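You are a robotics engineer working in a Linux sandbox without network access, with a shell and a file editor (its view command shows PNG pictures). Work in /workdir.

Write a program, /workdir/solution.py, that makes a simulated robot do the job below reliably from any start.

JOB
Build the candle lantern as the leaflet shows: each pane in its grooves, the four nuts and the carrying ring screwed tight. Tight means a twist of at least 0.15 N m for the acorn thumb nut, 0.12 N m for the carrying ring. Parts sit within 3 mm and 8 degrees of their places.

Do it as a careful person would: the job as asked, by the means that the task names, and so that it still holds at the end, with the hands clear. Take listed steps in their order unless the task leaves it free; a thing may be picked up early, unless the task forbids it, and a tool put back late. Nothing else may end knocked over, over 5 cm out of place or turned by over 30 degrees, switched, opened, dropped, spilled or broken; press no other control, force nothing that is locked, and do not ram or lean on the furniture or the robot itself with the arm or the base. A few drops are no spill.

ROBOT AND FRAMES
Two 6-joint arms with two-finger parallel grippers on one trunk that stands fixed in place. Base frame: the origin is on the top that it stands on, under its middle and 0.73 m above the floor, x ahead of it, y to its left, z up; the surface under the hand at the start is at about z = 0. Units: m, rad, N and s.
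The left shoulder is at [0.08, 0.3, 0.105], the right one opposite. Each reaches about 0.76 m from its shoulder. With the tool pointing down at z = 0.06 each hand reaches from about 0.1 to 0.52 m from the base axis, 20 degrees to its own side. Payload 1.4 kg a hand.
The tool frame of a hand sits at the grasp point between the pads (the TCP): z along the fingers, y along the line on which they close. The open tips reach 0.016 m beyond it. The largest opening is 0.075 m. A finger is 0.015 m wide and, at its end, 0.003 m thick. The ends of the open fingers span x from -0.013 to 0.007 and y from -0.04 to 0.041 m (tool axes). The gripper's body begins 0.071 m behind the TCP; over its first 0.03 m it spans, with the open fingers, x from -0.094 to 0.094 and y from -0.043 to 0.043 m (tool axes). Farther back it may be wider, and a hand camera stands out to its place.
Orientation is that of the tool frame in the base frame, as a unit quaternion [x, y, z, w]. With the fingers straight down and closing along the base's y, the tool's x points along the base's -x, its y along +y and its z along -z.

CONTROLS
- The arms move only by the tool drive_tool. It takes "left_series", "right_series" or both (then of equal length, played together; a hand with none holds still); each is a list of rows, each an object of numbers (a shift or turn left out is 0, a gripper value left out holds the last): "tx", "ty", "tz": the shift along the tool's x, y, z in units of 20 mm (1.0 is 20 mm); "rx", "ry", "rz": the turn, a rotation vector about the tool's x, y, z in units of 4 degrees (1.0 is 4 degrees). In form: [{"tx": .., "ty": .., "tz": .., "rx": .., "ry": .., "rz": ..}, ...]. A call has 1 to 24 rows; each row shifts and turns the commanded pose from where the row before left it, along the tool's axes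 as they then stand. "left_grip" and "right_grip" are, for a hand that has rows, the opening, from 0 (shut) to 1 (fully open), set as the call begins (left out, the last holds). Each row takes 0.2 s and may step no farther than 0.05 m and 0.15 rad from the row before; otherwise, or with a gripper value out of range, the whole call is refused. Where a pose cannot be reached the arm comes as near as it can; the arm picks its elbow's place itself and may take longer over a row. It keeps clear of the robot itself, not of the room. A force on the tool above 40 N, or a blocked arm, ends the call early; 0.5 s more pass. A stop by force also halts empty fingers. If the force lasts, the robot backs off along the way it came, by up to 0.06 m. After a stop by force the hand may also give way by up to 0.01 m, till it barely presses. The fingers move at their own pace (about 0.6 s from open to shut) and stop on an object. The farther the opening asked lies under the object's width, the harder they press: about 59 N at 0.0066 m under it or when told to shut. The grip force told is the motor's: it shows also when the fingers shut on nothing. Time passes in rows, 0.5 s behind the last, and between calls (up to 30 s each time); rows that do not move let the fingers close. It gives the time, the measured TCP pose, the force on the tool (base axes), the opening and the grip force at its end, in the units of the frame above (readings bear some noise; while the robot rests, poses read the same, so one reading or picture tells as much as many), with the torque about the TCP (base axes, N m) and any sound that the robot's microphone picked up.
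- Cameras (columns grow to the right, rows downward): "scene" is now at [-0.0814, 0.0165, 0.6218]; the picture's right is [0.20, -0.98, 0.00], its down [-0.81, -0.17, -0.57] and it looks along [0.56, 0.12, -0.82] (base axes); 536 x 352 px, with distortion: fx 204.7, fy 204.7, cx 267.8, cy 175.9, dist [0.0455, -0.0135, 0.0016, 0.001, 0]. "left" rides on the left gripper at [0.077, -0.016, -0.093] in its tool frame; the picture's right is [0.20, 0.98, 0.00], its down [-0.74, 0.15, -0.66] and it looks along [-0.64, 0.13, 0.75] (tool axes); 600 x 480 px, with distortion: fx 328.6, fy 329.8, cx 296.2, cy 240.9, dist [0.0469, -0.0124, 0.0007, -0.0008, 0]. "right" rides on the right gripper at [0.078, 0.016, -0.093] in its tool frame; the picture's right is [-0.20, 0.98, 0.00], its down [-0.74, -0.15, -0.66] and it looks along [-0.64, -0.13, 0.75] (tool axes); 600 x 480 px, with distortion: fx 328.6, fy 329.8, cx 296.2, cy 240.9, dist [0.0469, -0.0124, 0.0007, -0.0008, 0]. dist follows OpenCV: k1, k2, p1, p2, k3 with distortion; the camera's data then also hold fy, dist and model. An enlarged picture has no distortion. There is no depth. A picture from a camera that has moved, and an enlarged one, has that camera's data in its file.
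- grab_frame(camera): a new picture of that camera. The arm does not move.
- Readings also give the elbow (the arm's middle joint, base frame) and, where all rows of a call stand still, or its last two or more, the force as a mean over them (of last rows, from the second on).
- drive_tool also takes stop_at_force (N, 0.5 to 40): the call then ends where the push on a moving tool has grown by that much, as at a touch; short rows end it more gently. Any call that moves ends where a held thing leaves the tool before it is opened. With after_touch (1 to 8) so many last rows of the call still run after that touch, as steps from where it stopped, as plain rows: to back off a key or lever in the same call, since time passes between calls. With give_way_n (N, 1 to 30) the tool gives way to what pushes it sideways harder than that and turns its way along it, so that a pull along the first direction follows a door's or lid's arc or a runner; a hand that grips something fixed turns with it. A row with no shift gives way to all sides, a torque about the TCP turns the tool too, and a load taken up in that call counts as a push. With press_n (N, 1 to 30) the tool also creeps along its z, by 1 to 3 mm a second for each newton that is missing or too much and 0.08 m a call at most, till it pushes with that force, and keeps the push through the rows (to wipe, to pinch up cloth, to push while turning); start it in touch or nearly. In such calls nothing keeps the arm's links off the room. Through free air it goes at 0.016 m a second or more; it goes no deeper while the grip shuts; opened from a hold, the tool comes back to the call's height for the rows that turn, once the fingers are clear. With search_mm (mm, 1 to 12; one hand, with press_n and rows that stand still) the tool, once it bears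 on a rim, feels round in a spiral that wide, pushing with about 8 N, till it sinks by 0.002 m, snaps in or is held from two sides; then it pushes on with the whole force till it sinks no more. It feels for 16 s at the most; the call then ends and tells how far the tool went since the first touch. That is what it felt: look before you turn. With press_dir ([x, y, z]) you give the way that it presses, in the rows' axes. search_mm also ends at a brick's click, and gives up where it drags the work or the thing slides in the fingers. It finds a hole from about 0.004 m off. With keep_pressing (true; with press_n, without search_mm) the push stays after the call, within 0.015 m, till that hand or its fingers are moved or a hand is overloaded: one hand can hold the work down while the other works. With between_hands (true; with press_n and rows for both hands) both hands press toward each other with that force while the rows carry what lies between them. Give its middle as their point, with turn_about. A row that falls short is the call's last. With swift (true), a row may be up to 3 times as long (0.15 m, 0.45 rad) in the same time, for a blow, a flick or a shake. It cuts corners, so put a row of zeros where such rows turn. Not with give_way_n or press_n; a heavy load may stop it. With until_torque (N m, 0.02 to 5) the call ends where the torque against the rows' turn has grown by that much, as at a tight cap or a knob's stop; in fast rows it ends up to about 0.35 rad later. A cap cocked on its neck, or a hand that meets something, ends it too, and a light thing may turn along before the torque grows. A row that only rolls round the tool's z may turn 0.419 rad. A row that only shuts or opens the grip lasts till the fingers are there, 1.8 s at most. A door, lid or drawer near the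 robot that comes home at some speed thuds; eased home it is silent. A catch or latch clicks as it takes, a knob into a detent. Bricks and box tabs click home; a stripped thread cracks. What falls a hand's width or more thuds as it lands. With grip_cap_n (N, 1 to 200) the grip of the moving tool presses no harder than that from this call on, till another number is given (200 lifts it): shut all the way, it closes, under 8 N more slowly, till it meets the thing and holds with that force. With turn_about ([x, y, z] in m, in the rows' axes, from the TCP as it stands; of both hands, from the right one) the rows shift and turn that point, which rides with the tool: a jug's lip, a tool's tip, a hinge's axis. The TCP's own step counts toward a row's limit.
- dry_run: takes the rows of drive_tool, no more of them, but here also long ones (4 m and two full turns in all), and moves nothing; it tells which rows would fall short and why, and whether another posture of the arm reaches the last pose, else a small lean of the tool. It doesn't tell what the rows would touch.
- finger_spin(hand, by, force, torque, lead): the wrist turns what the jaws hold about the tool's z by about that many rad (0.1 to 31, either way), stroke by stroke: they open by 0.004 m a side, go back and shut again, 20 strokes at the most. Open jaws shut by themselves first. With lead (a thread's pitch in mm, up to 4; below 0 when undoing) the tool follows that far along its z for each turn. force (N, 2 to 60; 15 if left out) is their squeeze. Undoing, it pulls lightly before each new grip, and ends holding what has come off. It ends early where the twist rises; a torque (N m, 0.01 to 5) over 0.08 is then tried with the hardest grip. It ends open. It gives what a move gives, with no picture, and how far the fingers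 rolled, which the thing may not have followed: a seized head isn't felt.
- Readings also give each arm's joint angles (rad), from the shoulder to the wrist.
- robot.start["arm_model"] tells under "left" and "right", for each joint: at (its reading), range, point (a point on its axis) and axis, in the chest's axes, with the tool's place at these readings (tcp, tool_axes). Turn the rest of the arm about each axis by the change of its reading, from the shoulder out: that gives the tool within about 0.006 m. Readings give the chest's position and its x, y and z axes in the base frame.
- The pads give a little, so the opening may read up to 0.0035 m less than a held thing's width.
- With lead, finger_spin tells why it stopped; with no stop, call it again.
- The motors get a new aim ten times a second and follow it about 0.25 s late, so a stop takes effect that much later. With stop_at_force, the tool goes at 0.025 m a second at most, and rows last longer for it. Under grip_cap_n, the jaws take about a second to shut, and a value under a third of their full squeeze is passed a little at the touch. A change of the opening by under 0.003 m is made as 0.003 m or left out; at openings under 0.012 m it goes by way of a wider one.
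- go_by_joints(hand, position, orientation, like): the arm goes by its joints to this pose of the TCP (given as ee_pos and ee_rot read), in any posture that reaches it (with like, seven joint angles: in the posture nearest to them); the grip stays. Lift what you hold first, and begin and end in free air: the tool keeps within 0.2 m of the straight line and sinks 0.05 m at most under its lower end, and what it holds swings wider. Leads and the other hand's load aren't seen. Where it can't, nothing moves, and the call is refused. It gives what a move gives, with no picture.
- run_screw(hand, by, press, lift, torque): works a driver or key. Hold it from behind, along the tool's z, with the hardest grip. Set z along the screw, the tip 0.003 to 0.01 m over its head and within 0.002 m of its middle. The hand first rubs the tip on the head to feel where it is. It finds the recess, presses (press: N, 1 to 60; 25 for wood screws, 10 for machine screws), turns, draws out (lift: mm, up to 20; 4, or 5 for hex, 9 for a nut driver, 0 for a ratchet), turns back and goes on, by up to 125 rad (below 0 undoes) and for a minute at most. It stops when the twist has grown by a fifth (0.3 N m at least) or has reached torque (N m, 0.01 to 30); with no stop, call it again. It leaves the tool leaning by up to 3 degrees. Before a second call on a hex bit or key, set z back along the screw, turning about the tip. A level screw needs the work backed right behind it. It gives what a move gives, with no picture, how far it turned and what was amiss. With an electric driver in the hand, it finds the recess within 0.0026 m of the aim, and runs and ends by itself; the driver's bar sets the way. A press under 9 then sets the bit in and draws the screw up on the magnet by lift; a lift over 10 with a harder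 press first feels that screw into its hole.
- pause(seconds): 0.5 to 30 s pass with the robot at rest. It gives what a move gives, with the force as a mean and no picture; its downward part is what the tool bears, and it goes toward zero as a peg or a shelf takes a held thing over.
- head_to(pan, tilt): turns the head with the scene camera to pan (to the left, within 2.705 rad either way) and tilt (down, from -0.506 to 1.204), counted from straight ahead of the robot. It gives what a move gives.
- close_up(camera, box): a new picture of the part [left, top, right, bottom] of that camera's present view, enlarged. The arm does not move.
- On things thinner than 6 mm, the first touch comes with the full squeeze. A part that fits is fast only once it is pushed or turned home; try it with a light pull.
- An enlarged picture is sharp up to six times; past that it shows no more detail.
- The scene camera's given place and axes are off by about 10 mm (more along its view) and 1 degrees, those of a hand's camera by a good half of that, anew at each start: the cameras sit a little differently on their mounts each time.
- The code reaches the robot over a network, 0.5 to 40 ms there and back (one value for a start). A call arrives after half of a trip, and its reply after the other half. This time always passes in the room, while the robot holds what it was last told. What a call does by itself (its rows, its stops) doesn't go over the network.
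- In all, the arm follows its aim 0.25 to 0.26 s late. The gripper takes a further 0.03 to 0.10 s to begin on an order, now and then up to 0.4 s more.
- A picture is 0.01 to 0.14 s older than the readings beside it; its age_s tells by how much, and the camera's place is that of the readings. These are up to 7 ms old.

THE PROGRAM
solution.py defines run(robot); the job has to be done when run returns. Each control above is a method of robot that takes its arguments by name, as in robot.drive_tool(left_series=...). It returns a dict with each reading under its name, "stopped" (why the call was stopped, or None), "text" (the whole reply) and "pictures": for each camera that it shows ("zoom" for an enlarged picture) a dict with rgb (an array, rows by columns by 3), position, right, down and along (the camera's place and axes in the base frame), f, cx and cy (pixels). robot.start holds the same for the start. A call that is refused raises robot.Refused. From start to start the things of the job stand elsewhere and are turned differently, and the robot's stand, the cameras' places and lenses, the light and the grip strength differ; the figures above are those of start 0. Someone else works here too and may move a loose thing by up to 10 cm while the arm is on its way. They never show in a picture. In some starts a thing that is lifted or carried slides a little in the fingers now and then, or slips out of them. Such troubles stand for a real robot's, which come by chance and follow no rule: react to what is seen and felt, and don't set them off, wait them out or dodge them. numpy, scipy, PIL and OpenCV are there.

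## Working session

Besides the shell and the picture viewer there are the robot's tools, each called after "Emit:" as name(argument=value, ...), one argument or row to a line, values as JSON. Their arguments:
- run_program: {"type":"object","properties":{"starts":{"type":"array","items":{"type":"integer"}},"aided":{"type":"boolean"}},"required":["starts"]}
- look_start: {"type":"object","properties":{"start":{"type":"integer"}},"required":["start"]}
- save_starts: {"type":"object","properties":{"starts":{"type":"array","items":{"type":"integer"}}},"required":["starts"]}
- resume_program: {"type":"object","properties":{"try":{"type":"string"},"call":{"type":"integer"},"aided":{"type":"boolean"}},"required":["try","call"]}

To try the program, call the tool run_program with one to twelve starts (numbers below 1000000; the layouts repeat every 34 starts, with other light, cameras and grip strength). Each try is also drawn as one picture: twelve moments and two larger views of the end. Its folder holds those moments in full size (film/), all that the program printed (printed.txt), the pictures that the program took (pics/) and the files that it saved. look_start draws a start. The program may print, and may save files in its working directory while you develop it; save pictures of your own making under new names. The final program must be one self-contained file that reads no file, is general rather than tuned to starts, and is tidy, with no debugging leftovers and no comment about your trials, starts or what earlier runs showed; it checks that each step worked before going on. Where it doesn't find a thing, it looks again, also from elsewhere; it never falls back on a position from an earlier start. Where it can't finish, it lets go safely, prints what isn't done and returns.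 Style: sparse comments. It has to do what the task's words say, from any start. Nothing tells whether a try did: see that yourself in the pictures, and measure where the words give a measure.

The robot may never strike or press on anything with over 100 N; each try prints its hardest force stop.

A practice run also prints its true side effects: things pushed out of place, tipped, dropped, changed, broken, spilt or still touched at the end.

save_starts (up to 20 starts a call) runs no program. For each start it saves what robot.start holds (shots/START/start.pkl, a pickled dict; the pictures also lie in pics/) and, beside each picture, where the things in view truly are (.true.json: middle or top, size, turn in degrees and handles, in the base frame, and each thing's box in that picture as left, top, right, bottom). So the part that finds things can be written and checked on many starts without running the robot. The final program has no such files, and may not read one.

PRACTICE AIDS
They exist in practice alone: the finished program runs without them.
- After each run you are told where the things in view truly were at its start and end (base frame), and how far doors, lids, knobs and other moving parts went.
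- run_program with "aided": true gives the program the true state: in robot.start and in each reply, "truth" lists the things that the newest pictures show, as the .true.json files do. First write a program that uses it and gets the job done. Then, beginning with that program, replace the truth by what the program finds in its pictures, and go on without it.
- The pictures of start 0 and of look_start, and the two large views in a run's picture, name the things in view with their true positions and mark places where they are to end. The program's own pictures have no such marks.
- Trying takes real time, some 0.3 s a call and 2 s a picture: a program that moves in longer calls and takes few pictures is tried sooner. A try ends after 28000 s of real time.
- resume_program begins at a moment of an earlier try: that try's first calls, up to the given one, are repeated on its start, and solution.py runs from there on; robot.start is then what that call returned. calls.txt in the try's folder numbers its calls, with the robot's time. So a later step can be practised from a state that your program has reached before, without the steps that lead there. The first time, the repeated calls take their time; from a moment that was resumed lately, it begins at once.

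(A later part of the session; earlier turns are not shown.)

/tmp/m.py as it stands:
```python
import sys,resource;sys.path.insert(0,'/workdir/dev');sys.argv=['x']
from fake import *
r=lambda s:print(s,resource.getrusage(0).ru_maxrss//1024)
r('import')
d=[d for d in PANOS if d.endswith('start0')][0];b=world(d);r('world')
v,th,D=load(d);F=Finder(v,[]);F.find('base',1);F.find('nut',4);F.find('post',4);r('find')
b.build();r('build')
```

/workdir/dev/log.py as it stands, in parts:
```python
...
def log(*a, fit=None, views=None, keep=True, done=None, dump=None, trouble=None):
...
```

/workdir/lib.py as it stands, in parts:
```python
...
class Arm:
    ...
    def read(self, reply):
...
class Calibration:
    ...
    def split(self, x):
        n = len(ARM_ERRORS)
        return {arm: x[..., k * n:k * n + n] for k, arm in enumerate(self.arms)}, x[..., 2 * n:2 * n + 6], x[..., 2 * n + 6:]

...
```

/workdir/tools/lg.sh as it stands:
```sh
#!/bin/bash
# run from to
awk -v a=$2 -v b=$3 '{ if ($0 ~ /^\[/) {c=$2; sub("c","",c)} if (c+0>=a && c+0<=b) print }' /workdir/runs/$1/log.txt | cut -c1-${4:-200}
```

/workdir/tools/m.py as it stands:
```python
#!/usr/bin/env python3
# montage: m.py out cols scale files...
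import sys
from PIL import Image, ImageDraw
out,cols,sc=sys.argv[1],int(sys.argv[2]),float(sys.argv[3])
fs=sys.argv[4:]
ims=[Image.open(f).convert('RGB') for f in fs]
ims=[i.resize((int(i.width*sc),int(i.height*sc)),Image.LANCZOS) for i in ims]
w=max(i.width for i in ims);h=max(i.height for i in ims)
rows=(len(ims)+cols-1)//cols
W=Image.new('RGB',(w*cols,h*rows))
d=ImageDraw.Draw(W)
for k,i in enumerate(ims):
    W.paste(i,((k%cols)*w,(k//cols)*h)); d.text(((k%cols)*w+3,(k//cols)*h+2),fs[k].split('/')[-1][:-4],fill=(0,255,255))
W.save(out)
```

View /workdir/runs/048_start105/film.png

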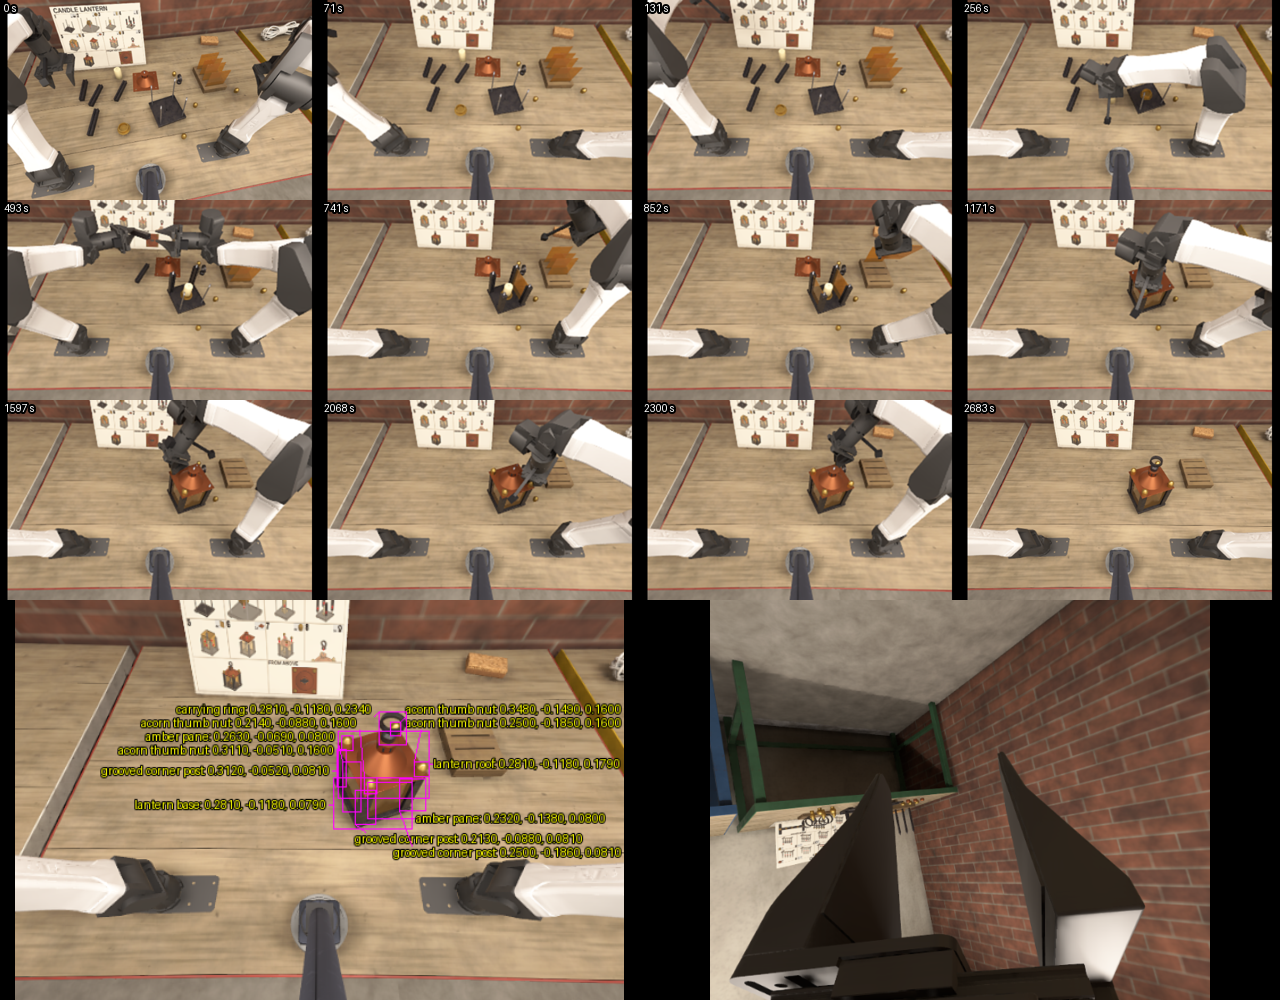

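```bash
cd /workdir && python3 - <<'E'
import glob,re
for f in sorted(glob.glob('runs/048_*/log.txt')):
    L=open(f).read().split('\n');out=[];last=None;n=0
    for l in L:
        if '] stroke ' in l:
            p=l.split('] stroke ')[1].split();last=p;n+=p[0]=='59'
        elif last and ('] done' in l or 'TROUBLE' in l or '] strokes' in l):
            out.append(f"{last[3]}t/{n}:{last[2]}d {last[4][0]} {float(last[5]):.2f}>{float(last[6]):.2f}");last=None;n=0
    print(f[9:17],' | '.join(out))
E
tools/lg.sh 048_start105 800 960 170 | grep -v "stroke 15" | head -50; tools/lg.sh 048_start109 280 375 170 | head -60
```

```text
start102 5.95t/1:20d T 0.08>-0.14 | 5.92t/1:21d T 0.04>-0.07 | 5.92t/1:19d T 0.03>-0.12 | 5.91t/1:16d T 0.03>-0.08 | 3.83t/1:12d T 0.12>-0.02
start103 5.94t/1:24d T -0.05>-0.08 | 5.94t/1:18d T 0.04>-0.11 | 5.96t/1:32d T 0.07>-0.01 | 5.97t/1:19d T -0.08>-0.13 | 3.85t/1:12d T 0.08>-0.23
start104 5.97t/1:26d T -0.03>-0.10 | 5.93t/1:18d T -0.09>-0.04 | 5.96t/1:15d T -0.01>0.00 | 5.91t/1:14d T -0.03>-0.10 | 3.83t/1:12d T 0.05>0.12
start105 6.48t/6:33d F 0.10>0.32 | 0.04t/1:1d T 0.09>-0.06 | 5.97t/1:15d T 0.02>-0.01 | 6.17t/1:26d T 0.03>-0.06 | 5.93t/1:18d T -0.04>-0.08 | 3.82t/1:4d T -0.05>-0.12
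start107 5.96t/1:32d F 0.06>0.46 | 5.9t/1:17d T 0.01>-0.14 | 5.91t/1:14d T 0.02>-0.08 | 5.94t/1:21d T -0.01>-0.08 | 3.85t/1:18d F -0.17>0.77
start108 5.95t/1:23d T 0.00>-0.08 | 5.91t/1:17d T 0.00>-0.05 | 5.95t/1:19d T 0.02>-0.04 | 5.93t/1:15d T -0.04>-0.13 | 3.86t/1:18d F 0.10>0.81
start109 5.96t/1:21d T -0.02>-0.04 | 5.96t/1:22d T -0.04>-0.14 | 5.98t/1:19d T -0.13>-0.07 | 0.01t/1:3d T 0.04>-0.07 | 6.02t/2:1d T -0.01>-0.11 | 3.82t/1:7d T -0.15>-0.10
start110 6.09t/2:32d F -0.02>0.39 | 5.97t/1:21d T 0.00>0.00 | 5.95t/1:17d T 0.02>-0.01 | 5.97t/1:32d F -0.12>0.37 | 3.82t/1:12d T -0.08>-0.01
start111 5.96t/1:21d T 0.04>-0.13 | 5.95t/1:20d T 0.02>-0.07 | 5.93t/1:11d T 0.02>-0.09 | 5.93t/1:19d T -0.06>-0.02 | 3.86t/1:19d F 0.09>0.72
start113 5.98t/1:29d T 0.02>-0.09 | 6.02t/2:32d F 0.05>0.37 | 5.92t/1:17d T 0.03>0.05 | 6.02t/1:13d T 0.00>-0.07 | 3.83t/1:15d T -0.06>-0.14
start114 6.02t/1:31d F 0.07>0.63 | 5.96t/1:32d T 0.00>0.01 | 5.99t/1:19d T 0.00>-0.08 | 5.95t/1:11d T 0.07>-0.07 | 3.82t/1:9d T 0.01>-0.04
start115 5.98t/1:28d T 0.04>-0.12 | 5.92t/1:33d T -0.06>0.01 | 5.98t/1:32d F 0.03>0.38 | 5.95t/1:23d T 0.13>-0.08 | 3.86t/1:18d F 0.07>0.81
   !! 837 drive_tool stopped in row 10 (right hand): the torque grew by the amount asked; the commanded pose is now the measured one []
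[770 c842 2722s cpu97] stroke 59 20.8 33 6.02 False 0.02 0.27 15.2 [-0.3 -3.3  9.1]
[771 c848 2747s cpu97] stroke 59 21.0 33 6.11 False 0.04 0.27 12.9 [ 0.8 -1.7 11.5]
[772 c854 2770s cpu97] stroke 59 21.0 33 6.2 False -0.02 0.32 13.2 [-2.7 -5.6  7.3]
[773 c860 2789s cpu97] stroke 59 21.0 33 6.29 False 0.09 0.18 10.6 [2.3 0.1 8.8]
[774 c866 2809s cpu97] stroke 59 21.0 33 6.39 False 0.07 0.18 11.5 [ 0.  -1.2  8.7]
[775 c872 2831s cpu97] stroke 59 21.0 33 6.48 False 0.1 0.32 14.2 [-1.3 -3.3  5.3]
[776 c878 2843s cpu99] sits nut 0.872 [ 0.03 -0.13 -0.93 -0.01 -0.12  0.22]
[777 c878 2843s cpu99] TROUBLE the nut does not go tight
[778 c887 2856s cpu100] base False 0.882 [-0.43  0.52 -0.02  0.    0.01  0.03]
[785 c887 2859s cpu102] survey {'roof': 0, 'pane': 0, 'post': 0, 'socket': 0, 'candle': 0, 'ring': 1, 'nut': 3}
[786 c887 2859s cpu102] strokes left 40.0 135.0 75.0 -0.001
[787 c890 2870s cpu103] locate nut 0.873 [ 0.48  0.21  0.    0.    0.01 -0.04] [ 0.81  0.28  0.66  0.3   0.11 -0.25]
[791 c894 2875s cpu103] locate nut 0.896 [ 0.13 -0.13  0.    0.    0.01 -0.03] [ 0.28  0.1   0.42  0.11  0.02 -0.09]
[793 c895 2876s cpu103] near grip [-0.09  0.22 -0.46 -0.09 -0.02  0.08]
[795 c895 2876s cpu103] at grip [-0.09  0.22 -0.46 -0.09 -0.02  0.08]
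   !! 898 drive_tool stopped in row 3 (left hand): the torque grew by the amount asked; the commanded pose is now the measured one []
   !! 903 drive_tool stopped in row 3 (left hand): the torque grew by the amount asked; the commanded pose is now the measured one []
[797 c903 2897s cpu103] stroke 59 21.0 1 0.04 True 0.09 -0.06 10.0 [-0.7  5.3  0.4]
[798 c909 2911s cpu104] sits nut 0.863 [-0.11  0.72 -0.18  0.17 -0.2  -0.09]
[799 c909 2911s cpu104] done advance so1 ca1 po4 pa4 ro1 nu1 ri0
[800 c909 2914s cpu106] plan nut 1.054 left [1.11, 1.17, 1.09, 0.99]
[801 c911 2920s cpu107] locate nut 0.934 [ 0.1  -0.33 -0.   -0.01  0.01 -1.2 ] [ 0.05  0.22 -0.04 -0.27 -0.35  0.11]
[803 c913 2923s cpu107] locate nut 0.933 [-0.04  0.3   0.   -0.    0.    0.31] [ 0.2  -0.19  0.32 -0.03 -0.01  0.03]
[805 c914 2924s cpu107] near grip [ 0.05 -0.64 -0.59 -0.12  0.21 -0.23]
[807 c914 2924s cpu107] at grip [ 0.05 -0.64 -0.59 -0.12  0.21 -0.23]
[808 c915 2925s cpu107] gripped nut 21.2 30.5 0.0 [-0.3 -3.1  1.3]
[810 c919 2938s cpu109] inspect nut [0.8, 0.76, 0.83, 0.92] 0.351 [ 0.52 -0.36 -0.5  -0.09 -3.39  0.16] [ 0.02 -0.86  0.79  0.09  0.3   0.2 ] [-0.05 -0.22 -0.   -0.01  0.
[811 c922 2957s cpu112] inspect nut [0.57, 0.8, 0.9, 0.82, 0.92, 0.68] 0.145 [-0.79 -1.01  1.03 -2.22  0.84  1.73] [ 0.41 -0.91  0.34  0.09  0.19  0.11] [-0.17 -0.11  0.0
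[812 c922 2957s cpu112] miss [-0.59  0.68 -2.04  2.94  1.23 -0.08] [ 3.6 -6.3  3.7]
[815 c927 2969s cpu114] inspect nut [0.6, 0.75, 0.88, 0.74, 0.93, 0.71] 0.152 [-0.1   0.12 -0.12  0.14  0.16 -0.13] [-0.05  0.13  0.52 -0.09  0.11  0.03] [-0.05 -0.03  0.
[816 c927 2969s cpu114] miss [-0.07  0.52  0.38 -0.08  0.49  0.29] [-1.6  1.8 -2.7]
[817 c927 2969s cpu114] peck -0.8 0.0
[818 c928 2976s cpu114] miss [ 0.36 -1.09  2.14 -0.28 -0.08  0.17] [-0.7  1.2  0.6]
[819 c931 3015s cpu114] miss [ -0.53  -0.55  -0.04  -0.3   -0.33 -60.11] [ 1.8 -4.4  4.6]
[820 c935 3022s cpu114] sits nut 0.907 [ 0.16 -0.08  0.12  0.16  0.22  0.  ]
[821 c935 3022s cpu114] done advance so1 ca1 po4 pa4 ro1 nu2 ri0
[822 c935 3023s cpu115] strokes right 30.0 125.0 65.0 0.006
[823 c940 3039s cpu115] locate nut 0.925 [-0.92 -0.16 -0.   -0.01 -0.01  0.88] [ 0.3  -0.54  0.02 -0.11 -0.52  0.12]
[826 c943 3042s cpu115] locate nut 0.935 [ 0.67  0.38  0.   -0.   -0.   -0.57] [ 0.15  0.49  0.37 -0.05 -0.06  0.02]
[828 c945 3045s cpu115] near grip [ 0.08 -0.02  0.02 -0.08  0.22 -0.2 ]
[830 c945 3045s cpu115] at grip [ 0.08 -0.02  0.02 -0.08  0.22 -0.2 ]
[310 c280 705s cpu38] miss [-0.19 -0.11  0.88  0.26 -0.2   0.04] [ 0.6 -4.6 -0.1]
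[311 c281 708s cpu38] miss [-0.75  0.06  0.78  0.18  0.29 -0.36] [ 1.6 -5.8 -0.2]
[312 c282 711s cpu38] miss [-0.96  0.6   2.9   0.44  0.31 -0.52] [-0.6 -2.4  0.7]
[313 c283 714s cpu38] miss [ 2.42  1.67  1.08  0.36 -0.46  0.01] [-1.2  4.6 -1.2]
[314 c288 721s cpu38] sits post 0.983 [-0.57 -1.   -0.3  -0.04  0.    0.37]
[315 c288 721s cpu38] done advance so1 ca1 po2 pa0 ro0 nu0 ri0
[316 c290 726s cpu39] locate post 0.563 [ 0.   10.99  2.96 -4.43 -0.   -0.02] [-7.4   2.24  0.62  0.07 -1.1   0.05]
[317 c290 726s cpu39] groove 0 0.767 1.0 2.307 0.133
[318 c290 726s cpu39] groove 1 0.641 -0.0 1.753 0.073
[319 c290 726s cpu39] grooves [1. 1. 0. 0.]
[320 c290 726s cpu39] plan post 0.0 left [1.0, 0.0, 0.96, 0.75]
[321 c290 726s cpu39] passes 0.736
[322 c292 732s cpu39] locate post 0.556 [ 0.   11.18 -0.04 -0.31  0.    0.  ] [-0.23  7.15  1.18 -0.3  -0.03  0.49]
[325 c295 735s cpu39] locate post 0.586 [-0.01 -0.19 -0.1   0.38 -0.02  0.06] [ 0.27 -0.15 -1.91  0.7  -0.08  0.12]
[327 c297 737s cpu39] near grip [ 0.32 -0.47 -0.28  0.15 -0.04  0.23]
[329 c297 737s cpu39] at grip [ 0.32 -0.47 -0.28  0.15 -0.04  0.23]
[330 c298 738s cpu39] gripped post 19.7 55.3 0.0 [-0.6  0.3  2.1]
[331 c306 776s cpu40] locate post 0.392 [ 0.89  0.1  -0.93  0.43  1.49  0.83] [ 4.14 -0.53  5.56  0.38  0.37  0.04]
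[332 c306 776s cpu40] TROUBLE the post is not where it was
[333 c308 779s cpu40] regain post [[0.12 0.   0.4  0.   0.46 0.32 0.27 0.   0.24 0.12]
 [0.42 0.49 0.47 0.55 0.35 0.46 0.41 0.71 0.39 0.42]] [0. 0. 0. 0. 0. 0.]
[334 c318 806s cpu41] base False 0.955 [ 0.1  -0.27 -0.02 -0.09 -0.03 -0.05]
[355 c318 812s cpu47] survey {'roof': 1, 'pane': 4, 'post': 1, 'socket': 0, 'candle': 0, 'ring': 1, 'nut': 4}
[356 c318 812s cpu47] plan post 0.0 left [1.0, 0.0, 0.96, 0.75]
[357 c318 812s cpu47] passes 0.521
[358 c323 843s cpu47] locate post 0.649 [ 0.12  0.16 -0.66  0.37  0.69  0.53] [-4.33 -0.94  2.2   0.49 -0.06  0.22]
[361 c326 848s cpu47] locate post 0.759 [ 1.42 -0.05  0.17  0.13 -1.82 -1.66] [ 1.96  1.68  3.03  0.49  0.18 -0.41]
[363 c328 852s cpu47] near grip [-0.37 -0.07  0.16  0.04 -0.02 -0.25]
[365 c328 852s cpu47] at grip [-0.37 -0.07  0.16  0.04 -0.02 -0.25]
[366 c329 853s cpu47] gripped post 0.0 42.7 0.0 [-2.7 -2.8 -0.6]
[367 c331 858s cpu47] TROUBLE the post was missed by the fingers
[368 c333 860s cpu48] regain post [[0.51 0.61 0.55 0.57 0.49 0.83 0.43 0.91 0.44 0.51]
 [0.48 0.53 0.43 0.49 0.4  0.49 0.39 0.53 0.42 0.48]] [ 3.47  0.44  5.26  1.31 58.4  -5.7 ]
[369 c343 882s cpu48] base False 0.958 [ 0.05 -0.12 -0.02 -0.07 -0.03  0.  ]
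[390 c343 887s cpu53] survey {'roof': 1, 'pane': 4, 'post': 1, 'socket': 0, 'candle': 0, 'ring': 1, 'nut': 4}
[391 c343 887s cpu53] plan post 0.0 left [1.0, 0.0, 0.96, 0.74]
[392 c343 887s cpu53] passes 0.721
[393 c348 914s cpu54] locate post 0.28 [ 5.58  0.53  4.45 -0.08  0.59  0.15] [ -3.52 -14.49  -0.08  -0.82  -0.19   1.14]
[394 c348 914s cpu54] TROUBLE the post is not where it was
[395 c350 917s cpu54] regain post [[0.   0.   0.   0.   0.   0.   0.   0.   0.   0.  ]
 [0.45 0.56 0.59 0.69 0.56 0.74 0.58 0.69 0.6  0.45]] [0. 0. 0. 0. 0. 0.]
[396 c350 917s cpu54] relocate post 1 [0.32 0.13]
[399 c367 952s cpu55] base False 0.955 [ 0.05 -0.09 -0.02 -0.06 -0.02 -0.  ]
[420 c367 956s cpu59] survey {'roof': 1, 'pane': 4, 'post': 2, 'socket': 0, 'candle': 0, 'ring': 1, 'nut': 4}
[421 c370 966s cpu60] locate post 0.96 [-0.   -0.36 -1.08 -0.62 -0.   -0.01] [0.19 0.68 0.17 0.17 0.41 0.04]
[422 c370 966s cpu60] groove 0 0.711 1.0 2.414 0.036
[423 c370 966s cpu60] groove 3 0.703 -0.0 0.058 0.07
[424 c370 966s cpu60] grooves [ 1.  0.  0. -1.]
[425 c370 966s cpu60] plan post 0.536 left [1.01, 0.86, 0.96, 0.74]
[426 c372 970s cpu60] locate post 0.712 [-1.32 -0.    0.9   0.    0.35  0.01] [ 1.42  0.84 -1.09  0.24 -0.04  0.28]
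[428 c374 972s cpu60] locate post 0.697 [ 0.03 -0.01  0.35  0.01  0.06  0.04] [ 1.51 -0.03 -1.85  0.43  0.07  0.29]
```

```bash
cd /workdir && cat src/75_fit.py; tools/lg.sh 048_start109 1070 1125 170 | grep -v "stroke 15"| head -40
```

```text
# ------------------------------------------------------------ fitting parts

# How far built-in parts can lie from their places.
SEATED_PLAY = {"post": spread(0.5, 0.5, 0.1, 0.3, 0.3, 3), "roof": spread(0.5, 0.5, 0.3, 0.1, 0.1, 0.4)}
# The points of a part that have to meet their guides, where that is not just its middle.
GUIDED = {"pane": np.array([(-PANE_HALF, 0, 0), (PANE_HALF, 0, 0)]), "roof": CORNERS[:, :3, 3]}
# Where to aim in each try, along and across the tool's heading: a part that is held up slides away from the wrist.
PECKS = MM * np.array([(-0.8, 0), (-1, 0), (-1, 0.8), (-1, -0.8), (-2, 0), (0.3, 0), (-1, 1.6), (-1, -1.6), (-3, 0), (1.3, 0)])


def guided(part):
    return GUIDED.get(part.name, np.zeros((1, 3)))


class Fitter(Handler):
    """Lines held parts up by sight and lowers them into their seats. Places are poses in the base's frame."""

    def lantern(self):
        """The built-in parts by which the cameras find the lantern."""
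        return [self.base] + self.seated("post") + self.seated("roof")

    @staticmethod
    def play_of(parts):
        """Draws built-in parts halfway back to their seats, and tells how far they may lie from there."""
        for part in parts:
            seats = STEPS[part.name].seats.reshape(-1, 4, 4)
            part.T = between(part.T, seats[norm(to_twist(inv(seats) @ part.T) * REACH).argmin()], 0.5)
        return {part: SEATED_PLAY[part.name] for part in parts}

    def inspect(self, arm, doubt, limit):
        """Fits the held part and the lantern in the pictures, from more sides until the doubt is under the limit."""
        part, observer, lantern = arm.load, self.other(arm), self.lantern()
        focus, points = part.pose[:3, 3], cloud_of(lantern + [part])
        near = points[norm(points - focus) < 0.11]
        views = [arm.camera.look(np.r_[near, cloud_of([part])]), self.head.look(points)]
        if self.watching and observer.camera.sees(focus, 40):
            views.append(observer.snapshot(near))
        play = self.play_of(lantern[1:])
        for attempt in range(3):
            free = {arm.grasp: doubt * HOLDS[part.name].play, arm.hand: 2 * doubt * HAND_DOUBT,
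                    self.base: freedom(self.base, doubt, 0.5 * doubt), self.head.frame: 0.4 * HAND_DOUBT,
                    **{view.frame: 4 * HAND_DOUBT for view in views[2:]}, **play}
            fit = Fit(views, [[part], lantern], free, self.bodies())
            size, direction = max((fit.doubt(part, self.base, p) for p in apply(part.pose, guided(part))), key=lambda d: d[0])
            good = min(fit.quality(part), fit.quality(*lantern)) > 0.5
            log("inspect", part.name, [round(fit.quality(*g, view=v), 2) for g in ([part], lantern) for v in views], size * 1000,
                *map(mmdeg, (fit.scales @ fit.x).reshape(-1, 6)[:3]), fit=fit, views=views)
            if (good and size < limit) or attempt == 2 or not self.watch(observer, focus, direction):
                break
            self.watching = True
            fit.undo()
            views.append(observer.snapshot(near))
        fit.undo(*([self.head.frame] if good else fit.frames))
        arm.trust()
        return good

    def miss(self, arm, place):
        """How far the held part's guided points lie from where they belong: sideways and upward."""
        off = apply(inv(self.base.pose) @ arm.load.pose, guided(arm.load)) - apply(place, guided(arm.load))
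        log("miss", mmdeg(to_twist(inv(self.base.pose @ place) @ arm.load.pose)), arm.force)
        return norm(off[:, :2]).max(), off[:, Z].max()

    def look_again(self, arm, doubt, limit):
        if not self.inspect(arm, doubt, limit) and not self.inspect(arm, 5, limit):
            raise Trouble(f"the {arm.load.name} or the lantern is not where it was")
        if norm(to_twist(arm.grasp.T)[3:]) > 10 * DEG:
            raise Trouble(f"the {arm.load.name} has turned in the fingers")

    def line_up(self, arm, place, doubt, limit, within):
        """Holds the part at this place in free air, and looks until it hangs there."""
        for attempt in range(3):
            self.hover(arm, place, within)
            self.look_again(arm, doubt, limit)
            if self.miss(arm, place)[0] < within:
                return
            doubt = 0.7
        self.hover(arm, place, within)

    def hover(self, arm, place, within):
        tips = apply(arm.grasp.T @ arm.load.T, guided(arm.load))
        arm.settle(self.hand_for(arm, self.base.pose @ place), 0.8 * within, 5, tips)

    def lower(self, arm, place, pace=0.1, **options):
        """Moves the part to this place; tells how far it stays off."""
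        arm.glide(self.hand_for(arm, self.base.pose @ place), pace, **options)
        sideways, upward = self.miss(arm, place)
        return max(0.7 * sideways, upward)

    def heading(self, arm):
        return unit((inv(self.base.pose) @ arm.hand.pose)[:3, Z] * [1, 1, 0])

    def enter(self, arm, seat, entry, limit, depths):
        """Brings the held part into the guide that it meets at the entry height, feeling whether it is held up."""
        self.line_up(arm, above(seat, entry + 0.014), 2, limit, 0.008)
        ahead = self.heading(arm)
        for k, (along, across) in enumerate(PECKS * limit / 0.0003):
            aim = shift(*along * ahead + across * np.cross([0, 0, 1], ahead)) @ above(seat, entry)
            self.line_up(arm, above(aim, 0.005), 3 if k else 0.7, limit, 3 * limit)
            log("peck", along * 1000, across * 1000)
            if all(self.lower(arm, above(aim, -depth)) < 0.0025 + 0.5 * max(0, depth - entry) for depth in depths):
                return
            self.lower(arm, above(aim, 0.007))
        raise Trouble(f"the {arm.load.name} does not go in")

    def grooves_at(self, seat):
        """The pane's seat as the two posts really stand, and half the distance between the grooves' floors."""
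        marks = np.vstack([apply(inv(seat) @ f.T, [(0.0075, 0, POST_LENGTH), (0, 0.0075, POST_LENGTH)]) for f in self.seated("post")])
        nominal = np.array([(-1, 0), (1, 0)]) * (ROD_AT - 0.0075)
        a, b = nominal + np.clip(marks[cdist(nominal, marks[:, :2]).argmin(1), :2] - nominal, -0.0015, 0.0015)
        return seat @ flat(*(a + b) / 2, np.arctan2(*(b - a)[::-1])), norm(b - a) / 2 + 0.0025

    def enter_grooves(self, arm, seat, entry, limit):
        """Dips the pane's corner next to the wrist into its groove, leans on that and brings the other corner in."""
        side = np.copysign(1, self.heading(arm) @ seat[:3, X])
        self.line_up(arm, above(seat, ROD_TOP + 0.012 - FLOOR), 2, limit, 0.002)
        for across in MM * np.array([0, 0, 0.8, -0.8, 1.5, -1.5]):
            slot, room = self.grooves_at(seat)
            log("slot", mmdeg(to_twist(inv(seat) @ slot)), room * 1000, side, across * 1000)
            way = [slot @ shift(side * (gap * MM - room), across, entry + height * MM) @ turn(Y, -side * lean * DEG) @ shift(side * PANE_HALF)
                   for gap, height, lean in ((1.5, 5, 5), (1.5, -4, 5), (-1, -5.5, 5), (-1, -13, 4), (0.3, -15, 0))]
            self.line_up(arm, way[0], 0.7, limit, 3 * limit)
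            if all(self.lower(arm, place) < 0.0042 for place in way[1:]):
                self.look_again(arm, 1.5, 2 * limit)
                if max(self.miss(arm, way[-1])) < 0.004:
                    return slot
            self.lower(arm, above(way[0], 0.003))
        raise Trouble("the pane does not go in")

    def sits(self, part, seat, within=0.0022):
        """Checks by sight that a part that was let go lies in its seat."""
        others = [f for f in self.lantern() if f is not part]
        points, top = cloud_of(others + [part]), apply(part.pose, part.shape.corners.max(0) * [0, 0, 1])
        views = [self.head.look(points)] + [arm.snapshot(points) for arm in self.arms if arm.camera.sees(top, 20)]
        ring = part.name == "ring"
        free = {part: spread(1, 1, 2.5, 0.5, 0.5, 2 + 6 * ring), self.base: freedom(self.base, 1, 0.5), self.head.frame: 0.4 * HAND_DOUBT,
                **{view.frame: 4 * HAND_DOUBT for view in views[1:]}, **self.play_of(others[1:])}
        fits = []
        for part.T in part.T @ turn(Z, degrees(0, 150 * ring, 30)):
            fits.append(Fit(views, [[part], others], free, self.bodies()))
            fits[-1].undo()
            if fits[-1].quality(part) > 0.75:
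                break
        fit = max(fits, key=lambda fit: fit.quality(part))
        fit.move(fit.x)
        fit.undo(self.head.frame)
        off = to_twist(inv(seat) @ part.T)
        log("sits", part.name, fit.quality(part), mmdeg(off), fit=fit, views=views)
        if fit.quality(part) < 0.4:
            part.attach(None)
            raise Lost(part, "is not in its seat")
        return norm(off[:2]) < 0.003 and off[Z] < within

    def feel_guides(self, arm, seat):
        """Takes it that the guides hold the part upright over its seat, wherever the hand was thought to be."""
        pose = inv(self.base.pose @ seat) @ arm.load.pose
        arm.hand.T = self.hand_for(arm, self.base.pose @ seat @ flat(0, 0, yaw_of(pose), pose[2, 3]))
        arm.trust()

    def slide_down(self, arm, seat):
        """Lowers a long part along its guides until it is nearly home, as long as it keeps sinking."""
        before, left = 2, 1
        while left < before - 0.001:
            before, left = left, self.lower(arm, above(seat, 0.014), 0.25, stop_at_force=20)
            self.feel_guides(arm, seat)
            if left < 0.008:
                return
        raise Trouble(f"the {arm.load.name} does not go home")

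    def leave(self, arm, seat):
        """Lets the part go in its seat and tells whether it sits well."""
        part = arm.load
        part.attach(self.base)
        part.T = seat
        self.let_go(arm)
        self.rise(arm, HOVER)
        return self.sits(part, seat)

    def put_home(self, arm, seat):
        """Lowers a part that is in its guides into its seat, lets go, and tries again while it does not sit well."""
        part = arm.load
        # A post's foot has to pass inside the base's rim, and then leaves the panes most room when pushed against it.
        swing = 0.016 * np.array([0, 0, 0, -1, 1, 0]) * (part.name == "post")
        outward = shift(z=POST_LENGTH) @ from_twist(swing) @ shift(z=-POST_LENGTH)
        for attempt in range(3):
            if part.name in PASSED_BY_HAND:
                self.slide_down(arm, seat)
                self.lower(arm, above(seat @ inv(outward), 0.009))
            self.lower(arm, above(seat @ inv(outward), -0.003))
            self.lower(arm, above(seat @ outward, -0.001))
            grip = inv(part.pose) @ arm.hand.pose
            if self.leave(arm, seat):
                return
            self.pick(arm, part, grip)
        raise Trouble(f"the {part.name} does not sit well")
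   !! 1083 drive_tool stopped in row 9 (right hand): the torque grew by the amount asked; the commanded pose is now the measured one []
   !! 1088 drive_tool stopped in row 12 (right hand): the torque grew by the amount asked; the commanded pose is now the measured one []
[902 c1088 3705s cpu116] stroke 59 20.9 19 5.98 True -0.13 -0.07 17.5 [-0.6  0.5  3. ]
[903 c1094 3719s cpu117] sits nut 0.359 [-1.32 -2.   -6.12 -0.2   0.28 -0.01]
[904 c1094 3719s cpu117] TROUBLE the nut is not in its seat
[905 c1097 3725s cpu119] sits nut 0.829 [-0.34 -0.09 -6.48 -0.1  -0.24  0.23]
[906 c1106 3740s cpu119] base False 0.874 [ 0.2   0.16 -0.   -0.18  0.01  0.04]
[918 c1106 3742s cpu121] survey {'roof': 0, 'pane': 0, 'post': 0, 'socket': 0, 'candle': 0, 'ring': 1, 'nut': 1}
[919 c1106 3743s cpu121] strokes right 15.0 150.0 35.0 -0.0
[920 c1109 3753s cpu122] locate nut 0.863 [-1.18  0.08 -0.01 -0.    0.   -0.02] [ 1.16  0.14  0.94  0.07  0.05 -0.03]
[922 c1111 3756s cpu122] locate nut 0.88 [-0.09 -0.17 -0.    0.   -0.   -0.01] [-0.01 -0.11 -0.23 -0.03 -0.    0.01]
[924 c1112 3757s cpu122] near grip [-0.43  0.46  0.7  -0.26 -0.13 -0.43]
[926 c1112 3757s cpu122] at grip [-0.43  0.46  0.7  -0.26 -0.13 -0.43]
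   !! 1115 drive_tool stopped in row 3 (right hand): the torque grew by the amount asked; the commanded pose is now the measured one []
   !! 1120 drive_tool stopped in row 4 (right hand): the torque grew by the amount asked; the commanded pose is now the measured one []
[928 c1120 3780s cpu122] stroke 59 20.9 3 0.01 True 0.04 -0.07 17.1 [-1.4 -1.9 -0.4]
```

```bash
cd /workdir && grep -il sound runs/048_*/log.txt; grep -hi "sound" runs/048_*/log.txt | cut -c1-220 | head -20; for x in "105 335 353" "108 345 364" "110 265 285" "105 455 500" "108 1205 1290"; do set -- $x; echo "=== $x"; tools/lg.sh 048_start$1 $2 $3 170 | grep -v "stroke 15\|near grip"| tail -22; done
```

```text
=== 105 335 353
[358 c339 907s cpu44] sits post 0.989 [-0.24 -0.65 -0.59 -0.06 -0.16 -0.32]
[359 c339 907s cpu44] done advance so1 ca1 po3 pa0 ro0 nu0 ri0
[360 c341 911s cpu44] locate post 0.954 [-0.    0.64 -0.09  0.04  0.    0.01] [ 0.19  0.05 -0.63 -0.06 -0.46 -0.07]
[361 c341 911s cpu44] groove 0 0.671 1.0 5.153 0.025
[362 c341 911s cpu44] groove 3 0.741 0.0 0.096 0.17
[363 c341 911s cpu44] grooves [ 1.    0.    0.   -0.96]
[364 c341 911s cpu45] plan post 0.0 left [0.99, 0.25, 1.09, 0.96]
[365 c341 911s cpu45] passes 0.925
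[366 c343 916s cpu45] locate post 0.955 [-0.   -0.06  1.19 -0.2   0.    0.01] [ 0.26 -0.05 -2.14  0.49  0.21 -0.13]
[369 c346 918s cpu45] locate post 0.957 [ 0.    0.32  0.54 -0.17  0.    0.01] [ 0.36  0.2   0.05  0.12  0.02 -0.01]
[374 c349 921s cpu45] at grip [0.78 0.12 0.41 0.05 0.07 0.04]
[375 c350 922s cpu45] gripped post 19.7 52.7 0.0 [-1.5  2.2 -0.1]
   !! 352 drive_tool stopped in row 19 (left hand): the held thing left the tool; the commanded pose is now the measured one []
[376 c352 935s cpu45] TROUBLE the post slipped out of the fingers
=== 108 345 364
[361 c345 904s cpu43] miss [-1.95 -0.39  3.1   0.02  0.46  0.28] [0.2 0.2 3.3]
[362 c346 908s cpu43] miss [ 1.5   2.99  1.04  0.81 -0.73  0.73] [-5.2  0.7  0.3]
[363 c351 914s cpu43] sits post 0.967 [-0.61  0.04 -0.24  0.16 -0.09  0.16]
[364 c351 914s cpu43] done advance so1 ca1 po3 pa0 ro0 nu0 ri0
[365 c353 917s cpu43] locate post 0.96 [-0.   -0.25  0.3   0.09 -0.   -0.01] [-0.56 -0.3  -0.83 -0.06  0.44 -0.03]
[366 c353 917s cpu43] groove 0 0.687 1.0 2.853 0.052
[367 c353 917s cpu43] groove 3 0.726 -0.001 0.05 0.062
[368 c353 917s cpu43] grooves [ 1.  0.  0. -1.]
[369 c353 917s cpu43] plan post 0.0 left [0.99, 0.9, 0.3, 0.71]
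[370 c353 917s cpu43] passes 0.628
[371 c357 928s cpu44] locate post 0.832 [ 0.29 -0.   -1.6   0.02 -0.19 -0.02] [-0.95  0.13 -3.35  0.8   0.85 -0.57]
[373 c359 931s cpu44] locate post 0.87 [-0.01 -0.   -0.88  0.01 -0.06 -0.02] [ 0.42 -0.01 -0.39  0.18  0.11 -0.12]
[377 c361 933s cpu44] at grip [-0.8   0.44 -1.2  -0.07 -0.03 -0.12]
[378 c362 936s cpu44] gripped post 19.8 46.2 0.0 [-2.1 -0.6  5.4]
   !! 363 drive_tool stopped in row 6 (left hand): the held thing left the tool; the commanded pose is now the measured one []
[379 c363 938s cpu44] TROUBLE the post slipped out of the fingers
=== 110 265 285
[272 c265 669s cpu30] miss [-2.3  -2.4   3.34 -0.6   0.6   0.08] [1.3 1.4 3. ]
[273 c266 672s cpu30] miss [-0.41  2.51  1.3   0.62  0.18 -0.05] [-1.9 -1.4 -0.7]
[274 c271 679s cpu30] sits post 0.978 [-0.89 -0.22 -0.   -0.3   0.16  0.11]
[275 c271 679s cpu30] done advance so1 ca1 po2 pa0 ro0 nu0 ri0
[276 c273 684s cpu30] locate post 0.96 [-0.    0.53 -0.85  0.05 -0.    0.02] [-0.88 -0.06 -1.06  0.38  0.73  0.11]
[277 c273 684s cpu30] groove 0 0.72 1.0 2.537 0.028
[278 c273 684s cpu30] groove 1 0.694 -0.001 1.638 0.06
[279 c273 684s cpu30] grooves [1. 1. 0. 0.]
[280 c273 684s cpu30] plan post 0.0 left [1.01, 0.0, 1.08, 0.9]
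[281 c273 684s cpu30] passes 0.704
[282 c275 688s cpu30] locate post 0.909 [ 0.75 -0.   -1.68  0.01 -0.06 -0.01] [ 0.05  0.48 -1.57  0.17  0.45 -0.21]
[284 c277 691s cpu30] locate post 0.953 [ 0.75  0.   -0.88  0.   -0.1   0.  ] [ 0.48  0.48 -0.3  -0.08  0.06  0.01]
[288 c279 693s cpu30] at grip [-0.24  0.18 -0.25 -0.09  0.18 -0.09]
[289 c280 695s cpu30] gripped post 19.7 47.3 0.0 [1.2 0.5 0.2]
   !! 284 drive_tool stopped in row 5 (left hand): the held thing left the tool; the commanded pose is now the measured one []
[290 c284 714s cpu31] TROUBLE the post slipped out of the fingers
=== 105 455 500
[473 c461 1262s cpu58] sits pane 0.927 [-0.   -0.   -0.    0.    0.03 -0.28]
[474 c461 1262s cpu58] done advance so1 ca1 po4 pa1 ro0 nu0 ri0
[475 c461 1262s cpu58] plan pane 0.598 right [0.0, 0.63, 0.9, 1.02]
[476 c463 1268s cpu58] locate pane 0.929 [ 0.94 -0.12 -0.   -0.14 -0.   -0.55] [ 0.05  0.16 -0.8  -0.02  0.12  0.01]
[479 c466 1271s cpu58] locate pane 0.917 [ 0.59 -0.56  0.   -0.12  0.01 -0.08] [ 0.46  0.36 -0.07 -0.03 -0.05  0.03]
[484 c469 1274s cpu59] at grip [-0.15  0.33 -0.77  0.25  0.05 -0.12]
[485 c470 1276s cpu59] gripped pane 2.3 53.1 0.0 [-2.4 -0.5 -0.6]
   !! 471 drive_tool stopped in row 5 (right hand): the held thing left the tool; the commanded pose is now the measured one []
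[486 c471 1279s cpu59] TROUBLE the pane slipped out of the fingers
[487 c483 1304s cpu59] base False 0.955 [-0.5   0.8  -0.05  0.02 -0.03  0.08]
[503 c483 1309s cpu64] survey {'roof': 1, 'pane': 3, 'post': 0, 'socket': 0, 'candle': 0, 'ring': 1, 'nut': 4}
[504 c485 1319s cpu64] examine pane
[507 c485 1319s cpu65] examined pane [ 0.43 -0.38  0.08] 24.576
[508 c485 1319s cpu65] plan pane 0.35 right [0.0, 0.3, 0.91, 1.02]
[509 c487 1324s cpu65] locate pane 0.4 [ 0.43  0.19  1.24 -0.03 -2.01 -1.02] [ 0.74 -0.11  0.39 -0.03  0.14 -0.04]
[510 c487 1324s cpu65] TROUBLE the pane is not where it was
[511 c496 1336s cpu66] base False 0.956 [ 0.05  0.   -0.05  0.01 -0.01 -0.03]
[527 c496 1342s cpu71] survey {'roof': 1, 'pane': 3, 'post': 0, 'socket': 0, 'candle': 0, 'ring': 1, 'nut': 4}
[528 c498 1353s cpu71] examine pane
[531 c498 1353s cpu71] examined pane [ 0.45 -0.37  0.07] 5.143
[532 c498 1353s cpu71] plan pane 0.491 right [0.0, 0.61, 0.91, 1.02]
[533 c500 1358s cpu72] locate pane 0.846 [ 1.53 -0.16 -1.41 -1.65  2.39 -1.49] [ 0.01  0.21 -1.31 -0.12  0.01  0.02]
=== 108 1205 1290
[990 c1254 4727s cpu160] miss [ 0.28 -1.68 -1.1   0.65 -0.53 -1.09] [-4.4  0.4 -6.7]
[995 c1261 4739s cpu161] inspect ring [0.78, 0.86, 0.85, 0.87, 0.97, 0.81] 0.326 [-0.18  0.01  0.09 -0.    0.47  0.49] [ 0.08 -0.18 -0.   -0.03  0.01 -0.  ] [-0.02  0.02 
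[996 c1263 4748s cpu163] inspect ring [0.78, 0.86, 0.83, 0.79, 0.89, 0.97, 0.84, 0.81] 0.309 [ 0.16  0.07  0.02 -0.02 -0.31 -0.25] [ 0.27 -0.08 -0.1  -0.02 -0.07 -0.13] [
[997 c1265 4758s cpu166] inspect ring [0.81, 0.86, 0.89, 0.56, 0.9, 0.84, 0.96, 0.81, 0.81, 0.75] 0.307 [-0.29 -0.02  0.15 -0.01  0.87  0.62] [ 0.07 -0.12 -0.01 -0.03  0.
[998 c1265 4758s cpu166] miss [-0.22 -0.36 -0.59 -0.74  0.79 -0.74] [2.6 1.2 1.5]
[999 c1265 4758s cpu166] peck -0.8 0.0
[1000 c1266 4766s cpu166] miss [-0.55 -0.84  3.26  0.41 -0.01 -0.18] [ 0.4 -0.5  7.5]
[1001 c1267 4770s cpu166] miss [-0.36  0.55  0.18  0.19  0.23 -0.01] [-1.9 -1.3 -3.7]
[1004 c1272 4775s cpu166] inspect ring [0.8, 0.86, 0.88, 0.92, 0.97, 0.74] 0.333 [-0.3   0.02  0.22  0.12  0.66  0.3 ] [-0.19 -0.05 -0.12  0.13 -0.01  0.13] [ 0.03 -0.1  
[1005 c1274 4782s cpu168] inspect ring [0.79, 0.86, 0.9, 0.75, 0.89, 0.97, 0.75, 0.76] 0.316 [ 0.01 -0.1   0.11 -1.27 -0.04 -2.56] [-0.09  0.12 -0.23  0.07 -0.04 -0.18] [
[1006 c1276 4792s cpu171] inspect ring [0.79, 0.83, 0.89, 0.57, 0.84, 0.87, 0.98, 0.76, 0.76, 0.78] 0.315 [-0.33  0.05  0.24  0.32  0.66  0.52] [-0.24  0.25 -0.22  0.07  
[1007 c1276 4793s cpu171] miss [-0.09 -0.32 -0.06 -0.75  0.3  -0.76] [0.3 1.  0.5]
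[1008 c1276 4793s cpu171] peck -1.0 0.0
[1009 c1277 4799s cpu171] miss [-1.1  -0.86  3.56  0.72 -0.16  0.03] [ 0.4 -0.1  7.7]
[1010 c1278 4804s cpu171] miss [-0.06 -0.63  1.09  0.38 -0.1   0.15] [-2.9 -0.3 -4.8]
[1014 c1284 4810s cpu171] inspect ring [0.8, 0.83, 0.88, 0.84, 0.97, 0.76] 0.329 [ 0.16  0.02 -0.11  0.   -0.3  -0.04] [ 0.84 -1.26 -0.53  0.17 -0.09  0.18] [ 0.13 -0.26 
[1015 c1286 4816s cpu173] inspect ring [0.81, 0.83, 0.88, 0.69, 0.85, 0.98, 0.77, 0.72] 0.323 [-0.05 -0.11 -0.06 -0.57  0.41 -0.48] [ 0.66 -1.05 -0.46  0.14 -0.02  0.13] 
[1016 c1288 4825s cpu176] inspect ring [0.81, 0.83, 0.91, 0.68, 0.61, 0.88, 0.97, 0.77, 0.73, 0.74] 0.319 [ 0.21 -0.01 -0.12 -0.26 -0.35 -0.42] [ 0.92 -1.17 -0.55  0.16 -
[1017 c1288 4825s cpu176] miss [ 0.66 -0.43 -0.02  0.69 -0.02  0.66] [-0.5 -0.3 -1.4]
[1018 c1288 4825s cpu176] peck -1.0 0.8
[1019 c1289 4830s cpu176] miss [ 0.6   1.25 -0.48  0.15  0.03  0.12] [ 1.9 -0.9  1.8]
[1020 c1290 4835s cpu176] miss [ 0.87  1.38  2.24  0.67 -0.16 -0.33] [ 1.  -0.4  7.1]
```

```bash
cd /workdir && ls runs/048_start109/L03{16,22,25,31,58,61}* && python3 tools/m.py /tmp/a.png 3 0.8 runs/048_start109/L03{16,22,25,31,58,61}*
```

```text
runs/048_start109/L0316_locate.jpg
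runs/048_start109/L0322_locate.jpg
runs/048_start109/L0325_locate.jpg
runs/048_start109/L0331_locate.jpg
runs/048_start109/L0358_locate.jpg
runs/048_start109/L0361_locate.jpg
```

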